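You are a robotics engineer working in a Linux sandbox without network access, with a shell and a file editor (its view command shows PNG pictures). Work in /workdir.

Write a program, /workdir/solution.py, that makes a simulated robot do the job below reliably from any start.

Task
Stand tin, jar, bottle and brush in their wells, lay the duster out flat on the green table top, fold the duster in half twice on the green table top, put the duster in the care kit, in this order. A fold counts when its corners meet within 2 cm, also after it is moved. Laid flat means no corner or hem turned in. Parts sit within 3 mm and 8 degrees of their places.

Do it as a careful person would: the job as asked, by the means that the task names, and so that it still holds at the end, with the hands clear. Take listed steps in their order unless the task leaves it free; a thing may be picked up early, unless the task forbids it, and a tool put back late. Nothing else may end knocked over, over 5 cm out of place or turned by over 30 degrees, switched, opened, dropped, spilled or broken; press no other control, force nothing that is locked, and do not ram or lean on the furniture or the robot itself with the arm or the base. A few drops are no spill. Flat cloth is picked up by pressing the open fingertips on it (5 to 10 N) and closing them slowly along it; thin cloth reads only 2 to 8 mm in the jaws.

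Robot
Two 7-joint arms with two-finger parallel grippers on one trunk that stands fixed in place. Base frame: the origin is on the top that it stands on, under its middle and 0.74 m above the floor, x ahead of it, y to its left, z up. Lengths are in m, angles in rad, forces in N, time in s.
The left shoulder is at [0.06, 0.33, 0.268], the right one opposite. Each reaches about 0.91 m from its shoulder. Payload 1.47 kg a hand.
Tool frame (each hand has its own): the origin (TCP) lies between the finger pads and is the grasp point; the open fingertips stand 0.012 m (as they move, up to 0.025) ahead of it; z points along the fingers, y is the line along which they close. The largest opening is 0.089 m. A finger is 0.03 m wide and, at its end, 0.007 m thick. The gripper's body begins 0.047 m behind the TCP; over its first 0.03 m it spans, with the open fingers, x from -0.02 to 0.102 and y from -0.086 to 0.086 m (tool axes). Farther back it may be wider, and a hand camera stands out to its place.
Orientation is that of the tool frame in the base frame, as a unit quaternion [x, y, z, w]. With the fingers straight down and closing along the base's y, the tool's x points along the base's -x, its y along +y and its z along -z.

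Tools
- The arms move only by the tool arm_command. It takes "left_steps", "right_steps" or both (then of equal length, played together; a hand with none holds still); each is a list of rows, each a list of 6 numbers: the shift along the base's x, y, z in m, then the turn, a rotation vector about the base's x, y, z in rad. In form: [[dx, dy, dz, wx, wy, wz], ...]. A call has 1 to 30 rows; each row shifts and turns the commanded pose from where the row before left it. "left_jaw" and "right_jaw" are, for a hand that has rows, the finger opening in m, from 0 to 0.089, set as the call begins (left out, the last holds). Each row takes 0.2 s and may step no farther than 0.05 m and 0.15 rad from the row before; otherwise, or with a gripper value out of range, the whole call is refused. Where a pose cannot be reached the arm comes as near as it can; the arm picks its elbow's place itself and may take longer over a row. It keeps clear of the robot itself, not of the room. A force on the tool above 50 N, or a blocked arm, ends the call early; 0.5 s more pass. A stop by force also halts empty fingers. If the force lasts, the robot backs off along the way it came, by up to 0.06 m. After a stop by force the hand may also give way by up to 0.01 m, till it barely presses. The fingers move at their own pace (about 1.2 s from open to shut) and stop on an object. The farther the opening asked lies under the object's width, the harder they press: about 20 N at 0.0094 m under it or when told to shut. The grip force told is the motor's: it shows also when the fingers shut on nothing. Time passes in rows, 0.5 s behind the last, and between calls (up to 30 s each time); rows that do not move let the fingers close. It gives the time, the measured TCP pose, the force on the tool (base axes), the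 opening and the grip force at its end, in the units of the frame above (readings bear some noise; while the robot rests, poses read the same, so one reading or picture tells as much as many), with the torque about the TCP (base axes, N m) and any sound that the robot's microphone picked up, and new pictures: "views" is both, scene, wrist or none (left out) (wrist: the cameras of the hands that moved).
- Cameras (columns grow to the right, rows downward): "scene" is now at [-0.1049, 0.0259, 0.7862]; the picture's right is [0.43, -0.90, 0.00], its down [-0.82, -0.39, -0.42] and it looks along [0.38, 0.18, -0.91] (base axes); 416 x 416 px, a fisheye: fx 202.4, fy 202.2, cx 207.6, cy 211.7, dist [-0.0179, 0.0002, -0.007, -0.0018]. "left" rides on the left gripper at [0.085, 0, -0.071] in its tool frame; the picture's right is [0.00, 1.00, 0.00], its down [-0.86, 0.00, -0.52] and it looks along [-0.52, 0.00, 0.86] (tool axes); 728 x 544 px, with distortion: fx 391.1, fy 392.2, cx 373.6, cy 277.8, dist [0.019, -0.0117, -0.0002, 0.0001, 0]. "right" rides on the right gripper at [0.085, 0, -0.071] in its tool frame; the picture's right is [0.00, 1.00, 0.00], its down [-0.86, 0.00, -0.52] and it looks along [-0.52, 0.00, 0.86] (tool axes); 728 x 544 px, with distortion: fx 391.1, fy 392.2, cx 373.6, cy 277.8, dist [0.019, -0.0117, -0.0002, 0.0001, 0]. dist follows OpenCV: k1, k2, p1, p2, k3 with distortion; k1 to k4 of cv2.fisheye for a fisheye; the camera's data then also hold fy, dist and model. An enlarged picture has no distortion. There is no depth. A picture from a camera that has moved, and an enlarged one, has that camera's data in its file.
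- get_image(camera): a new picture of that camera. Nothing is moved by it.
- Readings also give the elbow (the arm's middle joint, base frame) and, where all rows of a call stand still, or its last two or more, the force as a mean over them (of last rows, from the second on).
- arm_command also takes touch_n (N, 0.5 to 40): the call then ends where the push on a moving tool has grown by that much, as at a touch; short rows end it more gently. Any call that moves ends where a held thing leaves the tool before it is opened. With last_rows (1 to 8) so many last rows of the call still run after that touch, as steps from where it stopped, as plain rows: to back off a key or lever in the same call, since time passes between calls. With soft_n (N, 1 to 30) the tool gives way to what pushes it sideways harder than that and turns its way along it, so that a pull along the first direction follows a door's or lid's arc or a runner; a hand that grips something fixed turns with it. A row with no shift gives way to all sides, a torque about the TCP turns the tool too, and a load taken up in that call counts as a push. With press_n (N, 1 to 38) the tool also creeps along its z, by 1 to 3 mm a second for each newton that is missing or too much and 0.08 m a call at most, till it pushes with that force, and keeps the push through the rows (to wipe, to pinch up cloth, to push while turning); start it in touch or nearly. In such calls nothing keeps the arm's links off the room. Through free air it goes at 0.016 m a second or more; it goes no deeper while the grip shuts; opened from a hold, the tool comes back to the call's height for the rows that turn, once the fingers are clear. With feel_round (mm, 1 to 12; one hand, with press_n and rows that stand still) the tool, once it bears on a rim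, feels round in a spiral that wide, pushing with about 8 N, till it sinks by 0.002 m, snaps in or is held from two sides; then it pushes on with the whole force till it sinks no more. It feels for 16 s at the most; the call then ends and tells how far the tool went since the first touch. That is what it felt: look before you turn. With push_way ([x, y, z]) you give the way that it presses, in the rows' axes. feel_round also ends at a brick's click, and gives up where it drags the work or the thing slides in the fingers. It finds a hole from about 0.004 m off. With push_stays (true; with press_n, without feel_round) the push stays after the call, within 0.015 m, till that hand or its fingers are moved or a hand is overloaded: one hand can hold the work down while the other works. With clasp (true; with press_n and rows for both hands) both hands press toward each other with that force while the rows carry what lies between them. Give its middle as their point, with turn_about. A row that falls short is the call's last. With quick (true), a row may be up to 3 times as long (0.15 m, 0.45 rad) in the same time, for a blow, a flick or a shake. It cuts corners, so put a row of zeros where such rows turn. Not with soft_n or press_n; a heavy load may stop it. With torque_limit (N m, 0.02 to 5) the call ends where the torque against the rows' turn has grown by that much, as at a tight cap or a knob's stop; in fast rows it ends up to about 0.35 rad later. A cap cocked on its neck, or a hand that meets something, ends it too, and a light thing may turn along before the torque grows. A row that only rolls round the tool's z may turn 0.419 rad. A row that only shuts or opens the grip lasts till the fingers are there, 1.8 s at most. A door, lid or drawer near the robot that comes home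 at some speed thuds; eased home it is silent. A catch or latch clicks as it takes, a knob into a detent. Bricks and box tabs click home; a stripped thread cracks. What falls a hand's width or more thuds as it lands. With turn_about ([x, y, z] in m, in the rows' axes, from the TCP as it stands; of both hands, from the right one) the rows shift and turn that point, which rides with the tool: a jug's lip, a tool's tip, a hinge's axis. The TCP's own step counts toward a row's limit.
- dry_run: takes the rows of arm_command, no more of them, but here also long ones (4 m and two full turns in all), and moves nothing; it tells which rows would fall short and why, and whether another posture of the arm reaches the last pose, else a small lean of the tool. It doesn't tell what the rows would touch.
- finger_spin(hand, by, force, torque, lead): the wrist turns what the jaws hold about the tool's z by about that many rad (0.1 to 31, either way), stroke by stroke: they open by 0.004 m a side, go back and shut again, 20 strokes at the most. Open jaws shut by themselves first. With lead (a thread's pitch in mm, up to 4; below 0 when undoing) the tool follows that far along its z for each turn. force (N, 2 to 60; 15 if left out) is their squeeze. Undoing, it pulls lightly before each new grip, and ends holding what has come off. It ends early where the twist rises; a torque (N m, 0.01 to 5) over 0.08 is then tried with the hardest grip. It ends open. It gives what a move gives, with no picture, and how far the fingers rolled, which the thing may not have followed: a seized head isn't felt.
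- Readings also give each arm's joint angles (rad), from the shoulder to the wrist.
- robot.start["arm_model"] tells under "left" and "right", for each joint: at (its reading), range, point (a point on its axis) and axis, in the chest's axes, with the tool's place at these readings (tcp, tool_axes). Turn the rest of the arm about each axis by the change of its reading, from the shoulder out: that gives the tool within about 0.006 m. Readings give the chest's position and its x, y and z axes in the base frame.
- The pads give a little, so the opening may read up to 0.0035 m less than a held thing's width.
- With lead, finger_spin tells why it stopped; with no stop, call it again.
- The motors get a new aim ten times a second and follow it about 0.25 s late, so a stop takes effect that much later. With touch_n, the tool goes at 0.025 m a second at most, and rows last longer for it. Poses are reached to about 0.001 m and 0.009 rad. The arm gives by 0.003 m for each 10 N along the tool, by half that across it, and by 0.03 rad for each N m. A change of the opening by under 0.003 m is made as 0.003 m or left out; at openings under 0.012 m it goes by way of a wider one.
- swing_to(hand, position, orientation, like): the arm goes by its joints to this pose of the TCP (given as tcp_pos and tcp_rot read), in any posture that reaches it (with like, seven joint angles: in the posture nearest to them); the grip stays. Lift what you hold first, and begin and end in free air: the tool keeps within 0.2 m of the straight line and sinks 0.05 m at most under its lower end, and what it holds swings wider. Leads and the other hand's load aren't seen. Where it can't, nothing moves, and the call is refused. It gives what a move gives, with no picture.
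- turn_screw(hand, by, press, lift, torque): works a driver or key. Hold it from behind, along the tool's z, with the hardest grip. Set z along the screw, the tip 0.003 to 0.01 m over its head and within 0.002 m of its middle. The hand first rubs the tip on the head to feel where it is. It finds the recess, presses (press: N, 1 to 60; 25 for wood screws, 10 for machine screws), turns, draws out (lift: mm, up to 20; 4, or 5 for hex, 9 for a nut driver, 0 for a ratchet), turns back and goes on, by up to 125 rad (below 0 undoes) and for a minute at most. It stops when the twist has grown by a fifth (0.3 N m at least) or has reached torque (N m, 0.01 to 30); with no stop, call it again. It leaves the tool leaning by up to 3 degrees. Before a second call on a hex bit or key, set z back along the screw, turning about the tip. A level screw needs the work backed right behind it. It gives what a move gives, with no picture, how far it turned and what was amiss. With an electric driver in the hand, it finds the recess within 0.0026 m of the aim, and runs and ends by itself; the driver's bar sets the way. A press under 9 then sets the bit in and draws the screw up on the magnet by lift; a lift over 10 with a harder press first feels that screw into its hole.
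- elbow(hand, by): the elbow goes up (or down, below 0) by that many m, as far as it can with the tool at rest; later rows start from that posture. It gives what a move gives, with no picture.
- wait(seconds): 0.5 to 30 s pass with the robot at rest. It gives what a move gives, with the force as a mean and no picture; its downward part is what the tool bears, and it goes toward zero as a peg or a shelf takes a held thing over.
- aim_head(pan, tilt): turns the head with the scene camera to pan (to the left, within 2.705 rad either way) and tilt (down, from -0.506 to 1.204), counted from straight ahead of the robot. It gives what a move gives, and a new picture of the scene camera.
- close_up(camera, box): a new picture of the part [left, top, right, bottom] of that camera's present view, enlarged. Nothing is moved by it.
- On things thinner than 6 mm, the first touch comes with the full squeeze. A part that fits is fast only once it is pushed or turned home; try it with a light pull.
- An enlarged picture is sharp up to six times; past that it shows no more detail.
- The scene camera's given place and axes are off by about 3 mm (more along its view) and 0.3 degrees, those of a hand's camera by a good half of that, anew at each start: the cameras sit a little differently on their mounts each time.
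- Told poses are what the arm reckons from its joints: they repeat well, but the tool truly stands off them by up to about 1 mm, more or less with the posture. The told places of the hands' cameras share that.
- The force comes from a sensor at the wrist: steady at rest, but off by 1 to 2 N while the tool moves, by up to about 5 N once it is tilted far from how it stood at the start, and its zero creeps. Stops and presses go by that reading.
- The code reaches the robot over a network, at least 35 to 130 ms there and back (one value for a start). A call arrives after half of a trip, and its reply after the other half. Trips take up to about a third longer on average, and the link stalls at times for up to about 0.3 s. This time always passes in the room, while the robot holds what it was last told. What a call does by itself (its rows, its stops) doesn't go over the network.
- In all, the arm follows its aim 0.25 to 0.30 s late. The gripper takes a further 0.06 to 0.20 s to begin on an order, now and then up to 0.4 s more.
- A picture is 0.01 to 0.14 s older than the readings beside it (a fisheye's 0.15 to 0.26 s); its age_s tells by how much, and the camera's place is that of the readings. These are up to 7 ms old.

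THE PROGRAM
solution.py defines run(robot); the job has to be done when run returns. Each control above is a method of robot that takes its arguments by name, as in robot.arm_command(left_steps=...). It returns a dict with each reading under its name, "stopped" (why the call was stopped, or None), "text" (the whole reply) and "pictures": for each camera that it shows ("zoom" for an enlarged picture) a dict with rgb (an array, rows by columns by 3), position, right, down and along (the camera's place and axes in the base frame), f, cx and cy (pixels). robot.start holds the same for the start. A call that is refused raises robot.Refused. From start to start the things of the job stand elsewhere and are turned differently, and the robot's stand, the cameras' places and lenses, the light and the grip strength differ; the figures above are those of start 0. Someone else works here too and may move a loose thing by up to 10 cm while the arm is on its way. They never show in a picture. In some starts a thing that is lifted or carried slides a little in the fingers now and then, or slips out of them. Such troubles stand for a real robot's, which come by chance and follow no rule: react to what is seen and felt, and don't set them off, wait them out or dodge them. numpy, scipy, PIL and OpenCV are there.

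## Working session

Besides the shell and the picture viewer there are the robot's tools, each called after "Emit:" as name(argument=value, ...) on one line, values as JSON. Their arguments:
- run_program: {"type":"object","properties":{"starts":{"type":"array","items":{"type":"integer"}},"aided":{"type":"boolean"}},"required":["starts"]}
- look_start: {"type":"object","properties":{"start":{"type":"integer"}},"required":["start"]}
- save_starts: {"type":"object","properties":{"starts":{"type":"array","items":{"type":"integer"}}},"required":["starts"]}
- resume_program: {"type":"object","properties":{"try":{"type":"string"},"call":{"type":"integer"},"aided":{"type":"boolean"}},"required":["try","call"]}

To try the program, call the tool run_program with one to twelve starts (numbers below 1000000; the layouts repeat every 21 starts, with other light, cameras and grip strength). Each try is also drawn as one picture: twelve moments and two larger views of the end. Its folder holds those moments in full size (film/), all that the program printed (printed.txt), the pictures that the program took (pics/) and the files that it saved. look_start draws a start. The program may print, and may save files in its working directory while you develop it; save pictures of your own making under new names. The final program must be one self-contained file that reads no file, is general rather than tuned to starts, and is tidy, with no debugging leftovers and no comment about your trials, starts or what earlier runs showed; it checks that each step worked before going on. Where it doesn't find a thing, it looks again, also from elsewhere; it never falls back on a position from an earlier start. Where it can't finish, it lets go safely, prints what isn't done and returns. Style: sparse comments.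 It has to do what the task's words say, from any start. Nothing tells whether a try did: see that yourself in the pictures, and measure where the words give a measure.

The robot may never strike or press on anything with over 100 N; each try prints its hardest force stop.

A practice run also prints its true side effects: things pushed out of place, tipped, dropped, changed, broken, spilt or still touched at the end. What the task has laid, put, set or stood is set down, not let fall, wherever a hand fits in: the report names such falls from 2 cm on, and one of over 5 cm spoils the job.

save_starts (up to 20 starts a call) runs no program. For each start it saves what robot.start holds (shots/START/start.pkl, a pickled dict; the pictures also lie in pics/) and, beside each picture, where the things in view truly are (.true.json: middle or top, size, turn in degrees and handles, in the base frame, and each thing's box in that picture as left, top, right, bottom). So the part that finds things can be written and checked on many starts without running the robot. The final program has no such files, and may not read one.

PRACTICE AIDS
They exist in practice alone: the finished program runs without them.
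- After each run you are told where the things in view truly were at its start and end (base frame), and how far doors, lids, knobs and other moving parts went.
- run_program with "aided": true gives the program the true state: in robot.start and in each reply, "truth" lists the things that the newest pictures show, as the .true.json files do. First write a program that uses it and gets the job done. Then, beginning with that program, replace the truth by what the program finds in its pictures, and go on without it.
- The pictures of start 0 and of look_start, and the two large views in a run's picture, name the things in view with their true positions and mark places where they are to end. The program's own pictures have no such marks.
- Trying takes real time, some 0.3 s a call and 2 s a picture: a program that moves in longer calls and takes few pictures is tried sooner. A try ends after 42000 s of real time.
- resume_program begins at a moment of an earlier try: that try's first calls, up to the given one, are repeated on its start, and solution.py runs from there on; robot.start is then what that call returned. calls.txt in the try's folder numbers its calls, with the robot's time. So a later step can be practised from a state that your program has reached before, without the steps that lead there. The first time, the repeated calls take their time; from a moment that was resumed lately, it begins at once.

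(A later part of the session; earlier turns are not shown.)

```bash
cd /workdir; wc -l src/*.py; cat src/10_head.py src/20_arm.py src/30_rig.py
```

```text
   109 src/10_head.py
   142 src/20_arm.py
   280 src/30_rig.py
   173 src/40_view.py
   135 src/45_models.py
   155 src/50_lookout.py
   278 src/60_items.py
   159 src/65_outline.py
   257 src/70_hands.py
   188 src/80_flatten.py
   223 src/85_fold.py
     7 src/90_run.py
  2106 total
"""Pack a leather care kit: four things into their wells, then the duster laid flat, folded twice and put in."""
import contextlib
import copy
import functools
import itertools

import cv2
import numpy as np
from scipy import ndimage
from scipy.optimize import least_squares
from scipy.spatial.distance import cdist
from scipy.spatial.transform import Rotation

HANDS = ("left", "right")
UP = np.array([0.0, 0.0, 1.0])
STILL = [0.0] * 6


class Retry(Exception):
    """A step went wrong in a way that a new look may mend."""


class GiveUp(Exception):
    """The job cannot be finished."""


def other(hand):
    return "right" if hand == "left" else "left"


def wrap(angle):
    return (angle + np.pi) % (2 * np.pi) - np.pi


def norm(v):
    return float(np.linalg.norm(v))


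def unit(v):
    return np.asarray(v, float) / (np.linalg.norm(v, axis=-1, keepdims=True) + 1e-12)


def heading(angle):
    return np.array([np.cos(angle), np.sin(angle)])


def angle_of(v):
    return float(np.arctan2(v[1], v[0]))


def perp(v):
    v = np.asarray(v)
    return np.stack([-v[..., 1], v[..., 0]], -1)


def cross2(a, b):
    return a[..., 0] * b[..., 1] - a[..., 1] * b[..., 0]


def at(xy, z):
    xy = np.asarray(xy, float)[..., :2]
    return np.concatenate([xy, np.broadcast_to(z, xy.shape[:-1])[..., None]], -1)


def turned(rotvec):
    return cv2.Rodrigues(np.asarray(rotvec, float))[0]


def rotvec_of(R):
    return Rotation.from_matrix(R).as_rotvec()


def placed(points, pose):
    """Points of a thing's own frame, for the thing at pose (x, y, yaw)."""
    points = np.array(points, float)
    points[..., :2] = points[..., :1] * heading(pose[2]) + points[..., 1:2] * perp(heading(pose[2])) + pose[:2]
    return points


def local(points, pose):
    d = np.asarray(points, float)[..., :2] - pose[:2]
    return np.stack([d @ heading(pose[2]), d @ perp(heading(pose[2]))], -1)


def down(yaw, pitch=0.0):
    """Fingers down, the camera's side toward yaw; pitch tips the fingers toward that side."""
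    return turned(yaw * UP) @ turned([0, -pitch, 0]) @ np.diag([1.0, -1.0, -1.0])


def upright(xy, yaw=0.0, z=0.0):
    return at(xy, z), turned(yaw * UP)


def lean(R):
    return float(np.arccos(np.clip(abs(R[2, 2]), 0, 1)))


def compose(a, b):
    return a[0] + a[1] @ b[0], a[1] @ b[1]


def inverse(a):
    return -a[1].T @ a[0], a[1].T


def tip_length(opening):
    return np.sqrt(0.055 ** 2 - (opening / 2 - 0.009) ** 2) - 0.03


# ---------------------------------------------------------------- arms and clearance

def beads(*bars):
    """Spheres (x, y, z, radius) along bars given as (start, end, radius, count)."""
    return np.vstack([np.c_[np.linspace(a, b, n), np.full(n, r)] for a, b, r, n in bars])


def hand_spheres(p, R, opening):
    w, tip = opening / 2, tip_length(opening)
    bars = [((0.045, 0, -0.095), (0.075, 0, -0.078), 0.01, 3), ((0.086, 0, -0.066), (0.086, 0, -0.066), 0.021, 1),
            ((0, -0.02, -0.105), (0, 0.02, -0.105), 0.04, 2)]
    for s in (-1, 1):
        bars += [((-0.011, s * (w + 0.003), tip - 0.004), (0.011, s * (w + 0.003), tip - 0.004), 0.004, 4),
                 ((-0.008, s * (w + 0.006), tip - 0.02), (0.008, s * (w + 0.006), tip - 0.02), 0.008, 2),
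                 ((0, s * (w + 0.012), tip - 0.04), (0, s * (w + 0.024), tip - 0.064), 0.015, 3),
                 ((0, s * (w / 2 + 0.044), -0.068), (0, s * 0.045, -0.09), 0.018, 2)]
    s = beads(*bars)
    s[:, :3] = s[:, :3] @ R.T + p
    return s


TRUNK = beads(((0, 0, 0.03), (0, 0, 0.09), 0.05, 3), ((0.04, 0, 0.12), (0.04, 0, 0.12), 0.035, 1),
              ((-0.005, 0, 0.13), (-0.11, 0, 0.76), 0.028, 18))
ARM_BEADS = 27
LENS = np.array([0.085, 0.0, -0.071])


def gap(a, b):
    return float((cdist(a[:, :3], b[:, :3]) - a[:, 3:] - b[:, 3]).min()) if len(a) and len(b) else 1.0


class Arm:
    def __init__(self, model, chest):
        self.q0, self.limits = np.array(model["at"]), np.array(model["range"])
        self.points, self.axes = np.array(model["point"]) + chest, unit(model["axis"])
        self.tcp = np.array(model["tcp"]) + chest
        self.tool = Rotation.from_matrix(np.array(model["tool_axes"]).T).as_matrix()
        self.shoulder = self.points[1]
        self.side = np.sign(self.shoulder[1])

    def fk(self, q):
        R, t, P, A = np.eye(3), np.zeros(3), np.empty((7, 3)), np.empty((7, 3))
        for i in range(7):
            P[i], A[i] = R @ self.points[i] + t, R @ self.axes[i]
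            R = R @ turned(self.axes[i] * (q[i] - self.q0[i]))
            t = P[i] - R @ self.points[i]
        return R @ self.tcp + t, R @ self.tool, P, A

    def bearing(self, p):
        return angle_of(np.asarray(p)[:2] - self.shoulder[:2])

    def reach(self, p):
        return norm(np.asarray(p)[:2] - self.shoulder[:2])

    def converge(self, q, p, R, swivel=None, rounds=6):
        """Least joint motion from q to the pose; with swivel, the elbow leans that far toward the trunk."""
        for _ in range(rounds):
            p0, R0, P, A = self.fk(q)
            J = np.vstack([np.cross(A, p0 - P).T, 0.3 * A.T])
            e = np.r_[p - p0, 0.3 * cv2.Rodrigues(R @ R0.T)[0].ravel()]
            if swivel is not None:
                ahead = unit(P[5] - P[1])
                normal = turned(self.side * swivel * ahead) @ unit(np.cross(UP, ahead))
                J = np.vstack([J, 0.3 * (np.cross(A, P[3] - P) @ normal) * (np.arange(7) < 3)])
                e = np.r_[e, -0.2 * normal @ (P[3] - P[1])]
            if norm(e) < 3e-4:
                return q
            dq = J.T @ np.linalg.solve(J @ J.T + 1e-5 * np.eye(len(e)), e)
            q = q + dq * min(1.0, 0.4 / np.abs(dq).max())
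        return None

    def posture(self, p, R, swivel):
        """Elbow-up joint angles for a pose, or None."""
        wrist = p - 0.247 * R[:, 2]
        far = np.clip(self.reach(wrist) / 0.65, 0, 1)
        q = np.array([-self.side * self.bearing(wrist), 1.6 * far ** 2 - 0.7, 0.0, 2.9 - 1.7 * far, 0.0, 1.0, 0.0])
        q[6] = rotvec_of(self.fk(q)[1].T @ R)[2] * np.sign(self.axes[6] @ self.tool[:, 2])
        q = self.converge(q, p, R, swivel, 30)
        if q is None:
            return None
        q = np.r_[wrap(q[:3]), q[3], wrap(q[4]), q[5], wrap(q[6])]
        flipped = np.r_[wrap(q[0] + np.pi), -q[1], wrap(q[2] + np.pi), q[3:]]
        return min((q, flipped), key=lambda v: abs(v[0]) + abs(v[2]))

    def swivel(self, q):
        P = self.fk(q)[2]
        ahead = unit(P[5] - P[1])
        aside = unit(np.cross(UP, ahead))
        return self.side * np.arctan2((P[1] - P[3]) @ aside, (P[3] - P[1]) @ np.cross(ahead, aside))

    def tucked(self, q):
        """The left elbow can swing out to the wall or in to the trunk: a posture nearer the middle, or None."""
        swivel = self.swivel(q) if self.side > 0 else 0.0
        if abs(q[1]) < 0.4 and swivel > (0.15 if q[3] < 2.85 else 0.35):
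            return self.converge(q, *self.fk(q)[:2], swivel + 0.2 + 0.7 * (0.4 - abs(q[1])), 20)
        if swivel > 0.7 and gap(self.spheres(q, 0.0)[0][5:], TRUNK) < 0.052:
            return self.converge(q, *self.fk(q)[:2], swivel - 0.18, 20)

    def advance(self, q, p, R):
        tucked = self.tucked(q)
        return self.converge(q if tucked is None else tucked, p, R)

    def slack(self, q):
        return float(min((q - self.limits[:, 0]).min(), (self.limits[:, 1] - q).min(), q[3] - 0.5, 3.13 - q[3]))

    def spheres(self, q, opening):
        """Spheres of the upper arm, of the forearm and of the hand."""
        p, R, P, A = self.fk(q)
        S, E, W = P[1], P[3], P[5]
        up, fore = unit(P[2] - S), A[4] * np.sign(A[4] @ (W - E))
        s, e, bend = -0.095 * self.side * A[1], 0.095 * self.side * A[3], W - 0.26 * fore
        upper = beads((at(S, 0.04), S, 0.048, 6), (S + s, S + s + 0.11 * up, 0.046, 3),
                      (S + 0.13 * up, E, 0.048, 4), (E + e / 2, E + e, 0.046, 2))
        lower = beads((bend + e, bend, 0.045, 3), (W - 0.2 * fore, W, 0.044, 5),
                      (P[6] - 0.09 * R[:, 2], P[6] + 0.02 * R[:, 2], 0.041, 4))
        return upper, lower, hand_spheres(p, R, opening)


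def line(start, *stops, step=0.04, turn=0.13, long_way=False, least=1):
    """Poses along straight legs, without the start; long_way turns the other way about the vertical."""
    poses, (p0, R0) = [], start
    for p, R in stops:
        yaw = wrap(angle_of(R[:, 1]) - angle_of(R0[:, 1]))
        if long_way and abs(yaw) > 0.5:
            yaw -= 2 * np.pi * np.sign(yaw)
        rest = rotvec_of(turned(-yaw * UP) @ R @ R0.T)
        n = int(max(least, np.ceil(norm(p - p0) / step), np.ceil((np.hypot(yaw, norm(rest)) + abs(rest[2])) / turn)))
        poses += [(p0 + (p - p0) * t, turned(yaw * t * UP) @ turned(rest * t) @ R0) for t in np.arange(1, n + 1) / n]
        p0, R0 = p, R
    return poses


def together(start, *stops, **pace):
    """Paths of equal length for the hands of these {hand: pose} stops."""
    paths = {hand: [] for hand in start}
    for a, b in zip((start,) + stops, stops):
        count = max(len(line(a[hand], b[hand], **pace)) for hand in start)
        for hand in start:
            paths[hand] += line(a[hand], b[hand], least=count, **pace)
    return paths


KIT_HALF, KIT_TOP = np.array([0.1525, 0.102]), 0.03
TRAY, TRAY_HALF, TRAY_FLOOR = np.array([0.0505, 0.0]), np.array([0.095, 0.095]), 0.005
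INSERT, INSERT_HALF, INSERT_TOP = np.array([-0.0985, 0.0]), np.array([0.047, 0.095]), 0.024
WELL_FLOOR, WELL_PLAY = 0.012, 0.00075


class Rig:
    """The robot, with what is known of the room and moves that keep clear of it."""

    def __init__(self, robot):
        self.robot, self.state = robot, dict(robot.start)
        chest = np.array(self.state["chest position"])
        self.arms = {h: Arm(self.state["arm_model"][h], chest) for h in HANDS}
        self.aims = {hand: self.pose(hand) for hand in HANDS}
        self.table, self.edges = None, []
        self.kit, self.berth, self.leeway = None, 0.0, 0.0
        self.things = {}

    def call(self, name, **arguments):
        reply = getattr(self.robot, name)(**arguments)
        self.state.update(reply)
        if "clock" in reply:
            for hand in HANDS:
                self.follow(hand, reply.get("stopped") or "press_n" in arguments)
        if "passed its limit" in reply["text"]:
            hand = "left" if "(left hand)" in reply["text"] else "right"
            self.things[f"bump {len(self.things)}"] = hand_spheres(*self.pose(hand), self.opening(hand))
            raise Retry(f"the {hand} hand met something")
        if "was blocked" in reply["text"]:
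            raise Retry("an arm was blocked")
        return reply

    def follow(self, hand, lost):
        """Rows add to the commanded pose, and the readings scatter round it: keep a mean."""
        (p, R), (now, S) = self.aims[hand], self.pose(hand)
        turn = rotvec_of(S @ R.T)
        share = 1.0 if lost or norm(now - p) > 0.0025 or norm(turn) > 0.02 else 0.25
        self.aims[hand] = p + share * (now - p), turned(share * turn) @ R

    def pose(self, hand):
        return np.array(self.state[hand + "_tcp_pos"]), Rotation.from_quat(self.state[hand + "_tcp_rot"]).as_matrix()

    def joints(self, hand):
        return np.array(self.state[hand + "_joint angles"])

    def opening(self, hand):
        return self.state[hand + "_opening"]

    def force(self, hand):
        return np.array(self.state[hand + "_contact_force"])

    @property
    def edge(self):
        """Where the table top ends, ahead."""
        return np.median(self.edges[-3:]) if self.edges else self.table[1] + 0.004

    def ground(self, s):
        """Height of what lies under each sphere."""
        if self.kit is None:
            return np.zeros(len(s))
        where, r = local(s, self.kit), s[:, 3:]
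        height = np.where((np.abs(where) < KIT_HALF + r + self.berth).all(1), KIT_TOP, 0.0)
        height[(np.abs(where - TRAY) < TRAY_HALF - r).all(1)] = TRAY_FLOOR
        height[(np.abs(where - INSERT) < INSERT_HALF - r).all(1)] = INSERT_TOP
        return np.where(s[:, 0] - s[:, 3] > self.edge, -0.1, height)

    def room(self, hand, q, opening, partner=None, ignore=None):
        """Spare clearance of a posture, below zero where it is too near to anything."""
        arm = self.arms[hand]
        upper, lower, tool = arm.spheres(q, opening)
        if partner is None:
            partner = self.body(other(hand))
        moving = np.vstack([upper[5:], lower, tool])
        things = [s for name, s in self.things.items() if name != ignore]
        wide = min(self.table[3] - 0.005 - (moving[:, 1] + moving[:, 3]).max(),
                   gap(moving, TRUNK) - 0.015, gap(upper[5:], TRUNK) - 0.032, gap(moving, partner) - 0.01,
                   gap(tool, partner[:ARM_BEADS]) - 0.035, gap(moving[:-len(tool)], partner[ARM_BEADS:]) - 0.035,
                   gap(np.vstack([lower[3:], tool]), upper[:9]) - 0.01)
        return min(wide + self.leeway, (arm.slack(q) - 0.04) / 10,
                   (tool[:, :2] - tool[:, 3:] - [-0.06, min(self.table[2], -0.4) - 0.11]).min(),
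                   self.table[1] + 0.18 - (tool[:, 0] + tool[:, 3]).max(),
                   gap(tool, np.vstack(things)) - 0.004 if things else 1.0,
                   (tool[:, 2] - tool[:, 3] * 0.9 - self.ground(tool)).min() + 0.002,
                   (lower[:, 2] - lower[:, 3] - self.ground(lower)).min() - 0.025)

    def body(self, hand, q=None, opening=None):
        return np.vstack(self.arms[hand].spheres(self.joints(hand) if q is None else q,
                                                 self.opening(hand) if opening is None else opening))

    def trace(self, hand, q, poses, opening, partner=None, ignore=None):
        """The postures along a path, or None if one is out of reach or too near to something."""
        partner = self.body(other(hand)) if partner is None else partner
        floor, postures = min(0.0, self.room(hand, q, opening, partner, ignore) - 0.001), []
        for p, R in poses:
            q = self.arms[hand].advance(q, p, R)
            if q is None or self.room(hand, q, opening, partner, ignore) < floor:
                return None
            postures.append(q)
        return postures

    def trace_both(self, paths, start=None, opening=None, strict=False, give=0.0):
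        """The postures at the end of paths played together, or None."""
        def room():
            return min(self.room(hand, q[hand], opening or self.opening(hand), self.body(other(hand), q[other(hand)], opening))
                       for hand in paths)

        q = {hand: self.joints(hand) for hand in HANDS} | (start or {})
        floor = 0.0 if strict else min(-give, room() - 0.001)
        for poses in zip(*paths.values()):
            for hand, pose in zip(paths, poses):
                q[hand] = self.arms[hand].advance(q[hand], *pose)
                if q[hand] is None:
                    return None
            if room() < floor:
                return None
        return q

    def postures(self, hand, p, R, opening, partner=None, ignore=None):
        for swivel in (0.8, 1.0, 0.55, 0.3, 0.0, -0.3) if hand == "left" else (0.0, -0.35, 0.35, -0.7, 0.7):
            q = self.arms[hand].posture(p, R, swivel)
            if q is None:
                return
            if self.room(hand, q, opening, partner, ignore) >= 0:
                yield q

    def set_elbow(self, hand, q):
        now, wanted = (self.arms[hand].fk(v)[2][3, 2] for v in (self.joints(hand), q))
        self.call("elbow", hand=hand, by=float(wanted - now))

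    def rows_ahead(self, path):
        """Tuck the left elbow in if need be; gives how many poses of its path it can follow before it needs that again."""
        arm, q = self.arms["left"], self.joints("left")
        tucked = arm.tucked(q)
        if tucked is not None and self.room("left", tucked, self.opening("left")) > -0.01:
            self.set_elbow("left", tucked)
            q = self.joints("left")
        limit, slack = max(self.table[3], self.leftmost(q) + 0.002), min(-0.01, arm.slack(q) - 0.02)
        for count, pose in enumerate(path, 1):
            q = arm.converge(q, *pose)
            if q is None or self.leftmost(q) > limit or arm.slack(q) < slack:
                if count == 1:
                    raise Retry("the left arm could meet the wall")
                return count - 1
            if arm.tucked(q) is not None:
                return count
        return len(path)

    def leftmost(self, q):
        spheres = self.body("left", q)[5:ARM_BEADS]
        return (spheres[:, 1] + spheres[:, 3]).max()

    def glide(self, paths, jaws=None, **options):
        """Follow poses with one hand or both; the paths are of equal length."""
        stops = [dict(zip(paths, poses)) for poses in zip(*paths.values())]
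        paths = together({hand: self.aims[hand] for hand in paths}, *stops, step=0.049, turn=0.148)
        while True:
            count = self.rows_ahead(paths["left"][:30]) if "left" in paths else 30
            arguments = {hand + "_jaw": float(w) for hand, w in (jaws or {}).items()}
            for hand, path in paths.items():
                chain = [self.aims[hand]] + path[:count]
                rows = np.array([np.r_[b[0] - a[0], rotvec_of(b[1] @ a[1].T)] for a, b in zip(chain, chain[1:])])
                rows[0] /= max(1.0, norm(rows[0, :3]) / 0.0495, norm(rows[0, 3:]) / 0.149)
                arguments[hand + "_steps"], self.aims[hand] = rows.tolist(), chain[-1]
            reply = self.call("arm_command", **arguments, **options)
            paths, jaws = {hand: path[count:] for hand, path in paths.items()}, None
            if reply["stopped"] or not all(paths.values()):
                return reply

    def move(self, hand, p, R=None, step=0.04, jaw=None, **options):
        start = self.aims[hand]
        path = line(start, (np.asarray(p, float), start[1] if R is None else R), step=step)
        return self.glide({hand: path}, None if jaw is None else {hand: jaw}, **options)

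    def shift(self, hand, by, **options):
        return self.move(hand, self.aims[hand][0] + by, **options)

    def set_jaws(self, jaws, rows=1, **options):
        arguments = {hand + "_steps": [STILL] * rows for hand in jaws}
        return self.call("arm_command", **arguments, **{hand + "_jaw": float(w) for hand, w in jaws.items()}, **options)

    def arrived(self, hand, p, R, within=0.006):
        now = self.pose(hand)
        return norm(now[0] - p) < within and norm(rotvec_of(now[1] @ R.T)) < 0.06

    def eased(self, leeway, function, *arguments):
        """Call a function with this much less clearance asked for."""
        self.leeway += leeway
        try:
            return function(*arguments)
        finally:
            self.leeway -= leeway

    def travel(self, hand, p, R, jaw=None, suits=lambda q: True):
        """Take an empty hand to a pose, in a posture that suits what is to follow. False if there is no way."""
        def go(*goal):
            return self.go_straight(hand, *goal) or self.go_by_joints(hand, *goal)

        def squeeze(*goal):
            return self.eased(0.01, go, *goal)

        arm, goal = self.arms[hand], (np.asarray(p, float), R, jaw, suits)
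        if go(*goal):
            return True
        if not any(suits(q) for q in self.postures(hand, *goal[:2], jaw or self.opening(hand))):
            return False
        hubs = [(at(arm.shoulder[:2] + 0.36 * heading(way), 0.25), down(way)) for way in (arm.bearing(p), -0.2 * arm.side)]
        return (self.get_clear(hand) and go(*goal) or any(go(*hub) and go(*goal) for hub in hubs)
                or squeeze(*goal) or any(squeeze(*hub) and squeeze(*goal) for hub in hubs))

    def get_clear(self, hand):
        """Ease a cramped arm away from what it is near, by small moves. False if none was needed or found."""
        def room(q):
            return -1.0 if q is None else self.room(hand, q, self.opening(hand)) + 0.002 * min(arm.slack(q), 0.4)

        arm, moved = self.arms[hand], False
        for _ in range(6):
            (p, R), q = self.aims[hand], self.joints(hand)
            steps = [(p + 0.02 * unit(way), R) for way in itertools.product((-1, 0, 1), (-1, 0, 1), (0, 1)) if any(way)]
            step = max(steps + [(p, turned(yaw * UP) @ R) for yaw in (-0.25, 0.25)],
                       key=lambda pose: room(arm.converge(q, *pose)) + 0.05 * pose[0][2])
            raised = arm.converge(q, p, R, arm.swivel(q) - np.clip(arm.swivel(q), -0.2, 0.2), 20) if abs(arm.swivel(q)) > 0.35 else q
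            gains = [room(v) - room(q) for v in (arm.converge(q, *step), raised)]
            if room(q) > 0.02 or max(gains) < 0.001:
                break
            moved = True
            if gains[0] > gains[1]:
                self.move(hand, *step)
            else:
                self.set_elbow(hand, raised)
        return moved

    def go_straight(self, hand, p, R, jaw=None, suits=lambda q: True):
        start, opening = self.pose(hand), max(self.opening(hand), jaw or 0.0)
        near = norm(start[0][:2] - p[:2]) < 0.03 and norm(rotvec_of(R @ start[1].T)) < 0.4
        for level, long_way in itertools.product((0.0,) * near + (0.14, 0.22), (False, True)):
            top = max(level, min(start[0][2], p[2]))
            stops = [(at(start[0], top), start[1])] * bool(start[0][2] < top - 0.005)
            stops += [(at(p, top), R)] * bool(p[2] < top - 0.005)
            path = line(start, *stops, (p, R), long_way=long_way)
            postures = self.trace(hand, self.joints(hand), path, opening)
            if postures and self.room(hand, postures[-1], jaw or opening) >= 0 and suits(postures[-1]):
                self.glide({hand: path}, None if jaw is None else {hand: jaw})
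                return self.arrived(hand, p, R) and self.eased(0.004, suits, self.joints(hand))
        return False

    def go_by_joints(self, hand, p, R, jaw=None, suits=lambda q: True):
        opening = jaw or self.opening(hand)
        for level in (0.17, 0.24, 0.32):
            top = (at(p, max(p[2], level)), R)
            descent = line(top, (p, R))
            for q in self.postures(hand, *top, opening):
                postures = self.trace(hand, q, descent, opening)
                if postures and suits(postures[-1]) and self.swing(hand, q, *top, level):
                    if self.trace(hand, self.joints(hand), descent, opening):
                        self.move(hand, p, R, jaw=jaw)
                        return self.arrived(hand, p, R) and self.eased(0.004, suits, self.joints(hand))
        return False

    def swing(self, hand, goal, p, R, level):
        start, opening, partner = self.pose(hand), self.opening(hand), self.body(other(hand))
        rise = line(start, (at(start[0], max(start[0][2], level)), start[1]))
        postures = self.trace(hand, self.joints(hand), rise, opening)
        if not postures:
            return False
        q, arm = postures[-1], self.arms[hand]
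        floor = min(0.0, self.room(hand, q, opening) - 0.002)
        for t in np.linspace(0, 1, 14):
            between = q + t * (goal - q)
            if self.room(hand, between, opening, partner) < floor or arm.fk(between)[0][2] < 0.13:
                return False
        if start[0][2] < level - 0.005:
            self.glide({hand: rise})
        try:
            self.call("swing_to", hand=hand, position=p.tolist(), like=goal.tolist(),
                      orientation=Rotation.from_matrix(R).as_quat().tolist())
        except self.robot.Refused:
            return False
        return self.arrived(hand, p, R)
```

```bash
cd /workdir; cat src/70_hands.py src/85_fold.py src/90_run.py
```

```text
# ---------------------------------------------------------------- handling cloth

NOBODY = np.zeros((0, 4))


def tip_pose(point, R, opening=0.0):
    """The tool pose with the fingertips over a point and their lowest corner at its height."""
    return point + 0.015 * abs(R[2, 0]) * UP - tip_length(opening) * R[:, 2], R


def follows(rig, hand, q, poses, jaw):
    """Whether one arm can go down with open fingers to the third of these poses, and on with shut ones."""
    postures = rig.trace(hand, q, line(*poses[:3]), jaw, NOBODY) and rig.trace(hand, q, line(*poses), 0.01, NOBODY)
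    if not postures or hand == "right":
        return bool(postures)
    shoulder, elbow = np.abs(postures)[:, 1] + 5 * rig.leeway, np.array(postures)[:, 3] - 5 * rig.leeway
    return bool((shoulder > 0.25).all() and (elbow < 2.84 + 0.4 * np.clip(shoulder - 0.3, 0, 0.3)).all())


class Errand:
    """One hand's poses for a move on the cloth: over it, just above it, and on with shut fingers."""

    def __init__(self, rig, hand, poses, jaw, paired=False):
        aside = [0, -0.12 * (paired and hand == "right"), 0]
        self.rig, self.hand, self.jaw = rig, hand, jaw
        self.poses = [(at(poses[0][0] + aside, 0.17), poses[0][1])] + poses

    def suits(self, q):
        return follows(self.rig, self.hand, q, self.poses, self.jaw)

    def postures(self):
        found = self.rig.postures(self.hand, *self.poses[0], self.jaw, NOBODY)
        return list(itertools.islice(filter(self.suits, found), 3))


def stops_of(errands):
    return [dict(zip((errand.hand for errand in errands), poses)) for poses in zip(*(errand.poses for errand in errands))]


def agree(rig, errands, postures):
    stops, jaw = stops_of(errands), max(errand.jaw for errand in errands)
    return all(rig.trace_both(together(*part), postures, opening, strict=True)
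               for part, opening in ((stops[:3], jaw), (stops, 0.01)))


def rehearse(rig, errands):
    """Postures from which the hands can play their errands together, or None."""
    if not all(errand.postures for errand in errands):
        return None
    if len(errands) == 1:
        rig.park(other(errands[0].hand))
    choices = itertools.product(*([(errand.hand, q) for q in errand.postures] for errand in errands))
    return next((choice for choice in map(dict, choices) if agree(rig, errands, choice)), None)


def get_ready(rig, errands):
    """Bring the empty hands over the cloth, in postures that suit their errands."""
    postures = rehearse(rig, errands)
    if postures is None:
        return False
    if len(errands) == 2:
        rig.park("right")
    for errand, leeway in zip(errands, (0.0, 0.004)):
        def suits(q):
            return errand.suits(q) and rig.eased(leeway, agree, rig, errands, postures | {errand.hand: q})

        if not rig.travel(errand.hand, *errand.poses[0], errand.jaw, suits):
            return False
        postures[errand.hand] = rig.joints(errand.hand)
    play(rig, stops_of(errands)[1], jaws={errand.hand: errand.jaw for errand in errands})
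    return True


def can_play(rig, *stops):
    return rig.trace_both(together({hand: rig.aims[hand] for hand in stops[0]}, *stops), give=0.01) is not None


def play(rig, *stops, step=0.04, jaws=None, **options):
    if not can_play(rig, *stops):
        raise Retry("the arms cannot make that move")
    paths = together({hand: rig.aims[hand] for hand in stops[0]}, *stops, step=step)
    reply = rig.glide(paths, jaws, **options)
    if not reply["stopped"] and any(norm(rig.pose(hand)[0] - path[-1][0]) > 0.02 for hand, path in paths.items()):
        raise Retry("an arm fell short")
    return reply


def convey(rig, *stops, step=0.03):
    """Play these stops; where one hand loses the cloth, the other takes it on."""
    for _ in range(3):
        if not play(rig, *stops, step=step)["stopped"]:
            return
        if not any(holding(rig, hand) for hand in stops[0]):
            break
        nearest = np.argmin([sum(norm(p - rig.aims[hand][0]) for hand, (p, _) in stop.items()) for stop in stops])
        stops = stops[min(nearest + 1, len(stops) - 1):]
    raise Retry("the duster slipped from the fingers")


def press(rig, hands, force, **options):
    """Lower the fingers from just above the cloth till they press on it."""
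    for _ in range(8):
        before = [rig.pose(hand)[0][2] for hand in hands]
        rig.call("arm_command", **{hand + "_steps": [STILL] * 5 for hand in hands}, press_n=force, push_way=[0, 0, -1], **options)
        if all(z - rig.pose(hand)[0][2] < 0.001 for hand, z in zip(hands, before)):
            return


def descend(rig, stop):
    paths = together({hand: rig.aims[hand] for hand in stop}, stop, step=0.01)
    if rig.glide(paths, touch_n=6)["stopped"] and max(tips(rig, hand)[2] for hand in stop) > 0.024:
        raise Retry("something is under the fingers")


def pinch(rig, hands, force):
    """Gather cloth between the pressing fingers. Only a last close from a narrow gap brings the full squeeze."""
    press(rig, hands, force)
    gaps = {hand: 0.005 for hand in hands}
    for _ in range(3):
        rig.set_jaws(gaps, 5, press_n=force, push_way=[0, 0, -1])
        rig.set_jaws({hand: 0.0 for hand in gaps}, 4, press_n=force, push_way=[0, 0, -1])
        gaps = {hand: max(0.005, rig.opening(hand) + 0.0035) for hand in gaps if rig.state[hand + "_finger_force"] < 12}
        if not gaps:
            return


def take_up(rig, errands, force, tries=3):
    """Go down and pinch; fingers that come up empty try again from a wider gap."""
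    for attempt in range(tries):
        stop, jaws = stops_of(errands)[2], {errand.hand: min(errand.jaw + 0.012 * attempt, 0.089) for errand in errands}
        if attempt:
            rig.glide({hand: [(p + 0.008 * UP, R)] for hand, (p, R) in stop.items()})
            rig.set_jaws(jaws)
        descend(rig, stop)
        pinch(rig, list(stop), force + 1.5 * attempt)
        jammed = [hand for hand in stop if rig.opening(hand) > 0.006]
        if jammed:
            rig.glide({hand: [(rig.aims[hand][0] + z * UP, rig.aims[hand][1]) for z in (0.006, 0.012, 0.012, 0.004)] for hand in jammed})
            weak = [hand for hand in jammed if holding(rig, hand) and rig.state[hand + "_finger_force"] < 12]
            if weak:
                pinch(rig, weak, 3)
        errands = [errand for errand in errands if not holding(rig, errand.hand)]
        if not errands:
            return
    raise Retry("the duster is not between the fingers")


def unpinch(rig, ways, width, force, pull=None):
    """Undo a pinch: press, and part the fingers while each hand follows its way by half of that. A pull takes up slack."""
    press(rig, list(ways), force)
    for jaw in np.linspace(0, width, 1 + round(width / 0.012))[1:]:
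        rows = {hand + "_steps": [STILL, [*(jaw - rig.opening(hand)) / 2 * way, 0, 0, 0, 0], STILL] for hand, way in ways.items()}
        rig.call("arm_command", **rows, **{hand + "_jaw": float(jaw) for hand in ways}, press_n=force, push_way=[0, 0, -1])
    if pull is not None:
        rows = {hand + "_steps": [[*(pull + 0.008 * way) / 5, 0, 0, 0, 0]] * 5 for hand, way in ways.items()}
        rig.call("arm_command", **rows, press_n=4, push_way=[0, 0, -1])
    rig.glide({hand: line(rig.aims[hand], (rig.aims[hand][0] + 0.085 * UP, rig.aims[hand][1]), least=6) for hand in ways})


def slide(rig, start, yaw, end, new_yaw, force=5):
    """Press open fingers on the cloth and push it over the table, turning it. False if no hand can."""
    for hand, quarter in itertools.product(HANDS, (0, 2, 1, 3)):
        ends = [(start, yaw + quarter * np.pi / 2), (end, new_yaw + quarter * np.pi / 2)]
        pitch = np.mean([pitch_for(rig, hand, at(point, 0.0), angle) for point, angle in ends])
        poses = [tip_pose(at(ends[k][0], z), down(ends[k][1], pitch), 0.08) for k, z in ((0, 0.06), (0, 0.016), (1, 0.016), (1, 0.07))]
        if get_ready(rig, [Errand(rig, hand, poses, 0.08)]):
            descend(rig, {hand: poses[1]})
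            press(rig, [hand], force)
            path = line(rig.aims[hand], (at(poses[2][0], rig.aims[hand][0][2]), poses[2][1]), step=0.012, turn=0.07, least=3)
            rig.glide({hand: path}, press_n=force, push_way=[0, 0, -1])
            rig.shift(hand, 0.06 * UP, step=0.015)
            return True
    return False


def tilt_for(rig, hand, point):
    """How far the fingers should lean away from the shoulder, for the arm to reach this point and leave the other room."""
    tilt = np.interp(rig.arms[hand].reach(point) + 0.3 * max(point[2] - 0.12, 0), [0.17, 0.36, 0.58, 0.85], [-0.65, 0, 0, 0.6])
    return max(tilt, np.interp(point[1] - point[0], [-0.26, -0.19], [0, 0.24])) if hand == "right" and point[1] > 0 else tilt


def pitch_for(rig, hand, point, yaw):
    """As much of that lean as keeps both fingertips at one height."""
    along = np.cos(yaw - rig.arms[hand].bearing(point))
    return np.clip(tilt_for(rig, hand, point) * along / (0.85 * along ** 2 + 0.15), -0.55, 0.55)


def level(rig, hand, point, yaw, opening=0.0):
    return tip_pose(point, down(yaw, pitch_for(rig, hand, point, yaw)), opening)


def leaning(rig, hand, point, yaw):
    axis = -perp(heading(rig.arms[hand].bearing(point)))
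    return tip_pose(point, turned(at(tilt_for(rig, hand, point) * axis, 0.0)) @ down(yaw))


def tips(rig, hand):
    p, R = rig.aims[hand]
    return p + tip_length(0.0) * R[:, 2]


def tighten(rig, safe, most):
    """Draw the hands apart to a span that the cloth surely has, then on till it pulls; gives the span."""
    way = unit(at(tips(rig, "left") - tips(rig, "right"), 0.0))

    def span():
        return norm(tips(rig, "left") - tips(rig, "right"))

    def pull_at(goal):
        stop = {hand: (rig.aims[hand][0] + sign * (goal - span()) / 2 * way, rig.aims[hand][1]) for hand, sign in zip(HANDS, (1, -1))}
        play(rig, stop)
        return (rig.force("right") - rig.force("left")) @ way / 2

    if safe < most - 0.01:
        slack = pull_at(safe - 0.01)
        for goal in np.arange(safe, most, 0.007):
            if pull_at(goal) > slack + 0.9:
                return goal - 0.008
    return most


def holding(rig, hand):
    return 0.0004 < rig.opening(hand) < 0.02


def firm(rig, hand):
    """Whether the fingers squeeze a whole ridge."""
    return 0.0012 < rig.opening(hand) < 0.006 and rig.state[hand + "_finger_force"] > 12


def release(rig):
    """Lower what the fingers may hold, open them and lift them clear."""
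    def go(hand, by):
        path = line(rig.aims[hand], (rig.aims[hand][0] + by, rig.aims[hand][1]), step=0.02)
        while path and not rig.trace(hand, rig.joints(hand), path, 0.01):
            path.pop()
        with contextlib.suppress(Retry):
            if path:
                rig.glide({hand: path})

    shut = [hand for hand in HANDS if rig.opening(hand) < 0.025]
    for hand in (hand for hand in shut if holding(rig, hand)):
        go(hand, np.minimum([rig.table[1] - 0.1, 1, 1] - tips(rig, hand), 0) * (tips(rig, hand)[2] > 0.06))
    for hand in shut:
        height, slant = tips(rig, hand)[2], abs(rig.aims[hand][1][2, 1])
        if height > 0.06 and holding(rig, hand) or slant > 0.1 and height < 0.03:
            go(hand, (0.04 - height) * UP)
    if shut:
        rig.set_jaws({hand: 0.04 for hand in shut})
    for hand in HANDS:
        if tips(rig, hand)[2] < 0.09:
            go(hand, (0.1 - tips(rig, hand)[2]) * UP)
        with contextlib.suppress(Retry):
            rig.get_clear(hand)


# ---------------------------------------------------------------- folding and packing

OVERHANG, SCOOP_JAW = 0.025, 0.078
# Ways of the lower fingertip, as (distance outward, height) and for the scoop also the opening.
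SCOOP = ((0.042, 0.04, SCOOP_JAW), (0.042, -0.04, SCOOP_JAW), (0.005, -0.04, SCOOP_JAW), (0, -0.004, SCOOP_JAW),
         (0, -0.001, 0.045), (0, 0.002, 0.006))
LEAVE = ((0, 0), (0, 0), (0.008, 0.003), (0.016, 0.007), (0.024, 0.013), (0.031, 0.022), (0.033, 0.04), (0.033, 0.08))
# Leans of a folding hand at the start, on top and at the end; the flatter the hand, the less the cloth is strained.
LEANS = ((0.8, 1.1, 0.75), (0.8, 0.9, 0.75), (0.7, 0.8, 0.65), (0.65, 0.65, 0.6), (0.55, 0.55, 0.5), (0.55, 0.55, 0.4))


class Spoilt(Retry):
    """The duster has to be laid flat again."""


class Piece:
    """The duster, flat or folded, as a rectangle with a side that is to face away from the robot."""

    def __init__(self, rig, outline, yaw):
        self.rig, self.area, self.lengths = rig, outline.area, None
        self.note(outline, yaw)

    def note(self, outline, yaw):
        """Its left and right side are measured from their near ends, as the far ones may droop over the table's edge."""
        frame = outline.frame()
        far_right, far_left, near_left, near_right = np.roll(frame, -(frame @ heading(yaw - np.pi / 4)).argmax(), 0)
        nears, sides = np.array([near_left, near_right]), np.array([far_left - near_left, far_right - near_right])
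        if self.lengths is None:
            self.lengths = np.linalg.norm(sides, axis=1, keepdims=True)
        self.outline, self.ways = outline, unit(sides)
        self.middles, self.ends = nears + self.ways * self.lengths / 2, nears + self.ways * self.lengths
        self.yaw = angle_of(self.ways.sum(0))

    def look(self, yaw):
        outline = overlook(self.rig, 0.25 + self.lengths.max() / 2)
        if not 0.84 < outline.area / self.area < 1.1:
            raise Spoilt("the duster got rumpled")
        self.note(outline, yaw)

    def bring_to_edge(self, length, y, back):
        """Slide it till its far side juts out a little over the table's edge."""
        for _ in range(5):
            ends = self.middles + self.ways * length / 2
            yaw, jut = wrap(angle_of(ends[0] - ends[1]) - np.pi / 2), ends[:, 0] - self.rig.edge
            if abs(yaw) < 0.08 and np.abs(jut - OVERHANG).max() < 0.005 and abs(ends[:, 1].mean() - y) < 0.008:
                return
            start, goal = np.r_[ends.mean(0), yaw], np.array([self.rig.edge + OVERHANG, y, -0.035 * yaw])
            if not slide(self.rig, placed([-back, 0], start), yaw, placed([-back, 0], goal), goal[2]):
                raise Spoilt("no hand can slide the duster")
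            self.rig.cloth, self.yaw = placed([-length / 2, 0], goal)[None], 0.0
            self.look(0.0)
        raise Spoilt("the duster does not stay at the table's edge")


def scooping(hand, point, tilt, yaw, opening=0.0, roll=0.0, pitch=0.0):
    """Fingers that lean in from the hand's own side, with the tip of the lower one at a point."""
    sign = SIGN[hand]
    R = turned(yaw * UP) @ turned([0, pitch, 0]) @ turned([-sign * tilt, 0, 0]) @ down(np.pi * (sign > 0) - sign * roll)
    return point - tip_length(opening) * R[:, 2] + opening / 2 * np.sign(R[2, 1]) * R[:, 1], R


def leaving(p, R):
    """Poses that draw parting fingers out from under the cloth."""
    p, out = p + 0.01 * np.sign(R[2, 1]) * R[:, 1], unit(at(-R[:, 2], 0.0))
    return [(p + distance * out + z * UP, R) for distance, z in LEAVE]


def slip_out(rig, hands):
    rig.glide({hand: leaving(*rig.aims[hand]) for hand in hands}, {hand: 0.022 for hand in hands})


class Scoop:
    """A hold that leaves no crease: one finger goes under a corner that juts out over the table's far edge."""

    def __init__(self, rig, hand, middle, way, tilt, bite=0.027, aside=0.0):
        self.rig, self.hand, self.way, self.tilt, self.bite = rig, hand, way, tilt, bite
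        self.out, self.yaw = SIGN[hand] * perp(way), -0.08 * SIGN[hand]
        self.pivot = middle - bite * self.out
        self.reach = (rig.edge + 0.02 - self.pivot[0]) / way[0]
        self.point = self.pivot + self.reach * way
        self.poses = [scooping(hand, at(self.point + [0, SIGN[hand] * distance], z), tilt, self.yaw, opening)
                      for distance, z, opening in SCOOP]
        self.poses[0] = self.poses[0][0] + [0, SIGN[hand] * aside, 0], self.poses[0][1]

    def errand(self, poses):
        poses = [self.poses[0], self.poses[-1]] + poses + leaving(*poses[-1])[-3:]
        return Errand(self.rig, self.hand, poses, SCOOP_JAW, True)

    def folding(self, tilts, pitch, top, slack):
        """The errand that turns the corner over, onto the other end of its side. It comes in low, to leave no slack on top."""
        poses = []
        for t in np.linspace(0, 1, 13)[1:]:
            rise = np.sin(np.pi * t)
            point = at(self.pivot + self.reach * np.cos(np.pi * t) * self.way - slack * rise * self.out,
                       0.006 + (top - 0.006) * t + 0.09 * rise ** (1 if t < 0.5 else 2.5))
            tilt = np.interp(t, [0, 0.4, 0.55, 0.8], np.array(tilts)[[0, 1, 1, 2]])
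            yaw = self.yaw + 2 * t * (angle_of(self.way) - self.yaw)
            poses.append(scooping(self.hand, point, tilt, yaw, roll=np.pi * t, pitch=pitch * t))
        return self.errand(poses)

    def packing(self, here, there, way, tilt, top):
        """The errand that lets the packet hang from its far side and draws it into the tray, away from the robot or toward it."""
        def pose(place, x, z, roll, tilt):
            return scooping(self.hand, at(placed([x, y], place), z), tilt, self.yaw + place[2] - here[2], roll=roll)

        x, y = local(self.point, here)
        length = x + SIDE / 4
        poses = [pose(here, x - t * length, z, roll, self.tilt) for t, z, roll in ((0.1, 0.04, 0.3), (0.4, 0.12, 1.1), (0.5, 0.25, 1.57))]
        poses += [pose(here + t * (there - here), x - length / 2 + t * (length / 2 - x - way * (SIDE / 4 + 0.008)), 0.25, 1.57, tilt)
                  for t in (0.33, 0.67, 1.0)]
        poses += [pose(there, way * (x - t * (length + 0.008)), top + rise * length, np.pi / 2 - way * turn, tilt)
                  for t, rise, turn in ((1, 0.95, 0.0), (0.75, 0.7, 0.2), (0.5, 0.45, 0.5), (0.3, 0.22, 0.9), (0.12, 0.05, 1.25), (0, 0, 1.35))]
        return self.errand(poses)

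    def take(self):
        rig, hand = self.rig, self.hand
        stops = [{hand: pose} for pose in self.poses]
        if play(rig, *stops[1:3], step=0.02, touch_n=10)["stopped"]:
            rig.edges.append(rig.edge + 0.004)
            rig.move(hand, *self.poses[0])
            return False
        play(rig, stops[3], step=0.012)
        for stop, (_, _, jaw) in zip(stops[4:], SCOOP[4:]):
            play(rig, stop, step=0.008, jaws={hand: jaw})
        rig.set_jaws({hand: 0.0})
        return holding(rig, hand)


def take_across(rig, piece, plans):
    """Take the corners, play the errands and let go. False if the hands cannot get there."""
    errands = [errand for _, errand in plans]
    if not get_ready(rig, errands):
        return False
    check_unmoved(rig, errands[0].hand, piece.outline)
    if not all(scoop.take() for scoop, _ in plans[::-1]):
        slip_out(rig, [errand.hand for errand in errands if rig.opening(errand.hand) < 0.02] or HANDS[1:])
        raise Retry("the duster's corner is not between the fingers")
    convey(rig, *stops_of(errands)[3:-3], step=0.02)
    slip_out(rig, [errand.hand for errand in errands])
    return True


def fold_plans(rig, middles, ways, first, leans=LEANS):
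    """For each hand the flattest hold that it can fold with, and its errand; None if a hand has none."""
    plans, (top, slack, aside, bulge) = [], (0.013, 0.012, 0.0, 0.001) if first else (0.015, 0.004, 0.02, 0.004)
    for hand, middle, way in zip(HANDS, middles + bulge * ways, ways):
        scoops = ((Scoop(rig, hand, middle, way, tilts[0], aside=aside), tilts, pitch) for tilts in leans for pitch in (0.0, 0.2, 0.35))
        options = ((scoop, scoop.folding(tilts, pitch, top, slack)) for scoop, tilts, pitch in scoops)
        plans.append(next((plan for plan in options if plan[1].postures), None))
        if plans[-1] is None:
            return None
    return plans


def fold(rig, piece, side, first):
    """Fold the far end onto the near one, where on the table the arms have room for it."""
    middles = np.array([[rig.edge + OVERHANG - side / 2, sign * side / (2 if first else 4)] for sign in (1, -1)])
    lanes = lane(rig) + (np.array([0.0, 0.008, -0.008, 0.016, 0.03]) if first else np.array([-0.02, 0.0, -0.04]))
    roomy = (y for y in lanes if all(fold_plans(rig, middles + [0, y + miss], np.eye(2)[[0, 0]], first) for miss in (-0.006, 0.006)))
    piece.bring_to_edge(side, next(roomy, lanes[0]), 0.06 if first else 0.1)
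    for leeway, skipped in itertools.product((0.0, 0.005), (0, 3, 5)):
        plans = rig.eased(leeway, fold_plans, rig, piece.middles, piece.ways, first, LEANS[skipped:])
        if plans and rig.eased(leeway, take_across, rig, piece, plans):
            rig.cloth = (piece.middles - piece.ways * side / 4).mean(0)[None]
            return
    raise Retry("the hands cannot get at the duster's corners")


def pack(rig, piece, side):
    """Carry the folded duster by the side where its layers end, so that they stay together."""
    piece.bring_to_edge(side / 2, lane(rig) - 0.02, side / 4)
    here, there = np.r_[piece.middles.mean(0), piece.yaw], np.r_[placed(TRAY, rig.kit), wrap(4 * rig.kit[2]) / 4]
    scoops = [Scoop(rig, hand, middle, way, 0.8, aside=0.02) for hand, middle, way in zip(HANDS, piece.middles, piece.ways)]
    for leeway, (tilt, top), way in itertools.product((0.0, 0.005), ((0.58, 0.024), (0.5, 0.02), (0.4, 0.02)), (1, -1)):
        if rig.eased(leeway, take_across, rig, piece, [(scoop, scoop.packing(here, there, way, tilt, top)) for scoop in scoops]):
            rig.cloth = there[None, :2]
            return
    raise Retry("the hands cannot take the duster to the kit")


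def persist(rig, piece, step, *arguments):
    """Try a step again for as long as the duster keeps its shape."""
    for _ in range(3):
        try:
            return step(rig, piece, *arguments)
        except Spoilt:
            raise
        except Retry as trouble:
            print(trouble)
            release(rig)
            piece.look(piece.yaw)
    raise Spoilt("the step keeps failing")


def is_folded(outline, size, play):
    """Whether the outline is a full rectangle of this size; layers that miss each other make it larger."""
    excess = outline.size() - size
    return -0.014 < excess.min() and excess.max() < play and outline.area > 0.88 * np.prod(size)


def put_away(rig):
    """Lay the duster flat, fold it twice and pack it; after a poor fold, begin again."""
    for attempt in range(12):
        try:
            outline = flatten(rig, anew=attempt > 0)
            side, play = np.median(outline.widths()), 0.014 + 0.0005 * attempt
            # A quarter turn to the left before each next step brings the open corners to the far right.
            for first, yaw, size in ((True, 0.0, [side / 2, side]), (False, -np.pi / 2, [side / 2, side / 2])):
                persist(rig, Piece(rig, outline, yaw), fold, side, first)
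                outline = measure(rig, 0.25 + size[1] / 2)
                if not is_folded(outline, size, play):
                    raise Spoilt("the duster's corners do not meet")
            persist(rig, Piece(rig, outline, -np.pi / 2), pack, side)
            outline = measure(rig, 0.32)
            if is_folded(outline, size, play + 0.002) and box(TRAY_HALF + 0.002, TRAY)(local(outline.rim, rig.kit)).all():
                return
            print("the duster does not lie folded in the tray")
        except Retry as trouble:
            print(trouble)
            release(rig)
    raise GiveUp("the duster does not lie folded in the kit")


def run(robot):
    rig = Lookout(robot)
    rig.find_table()
    for item in ITEMS:
        stand(rig, item)
    rig.berth = 0.008
    put_away(rig)
```

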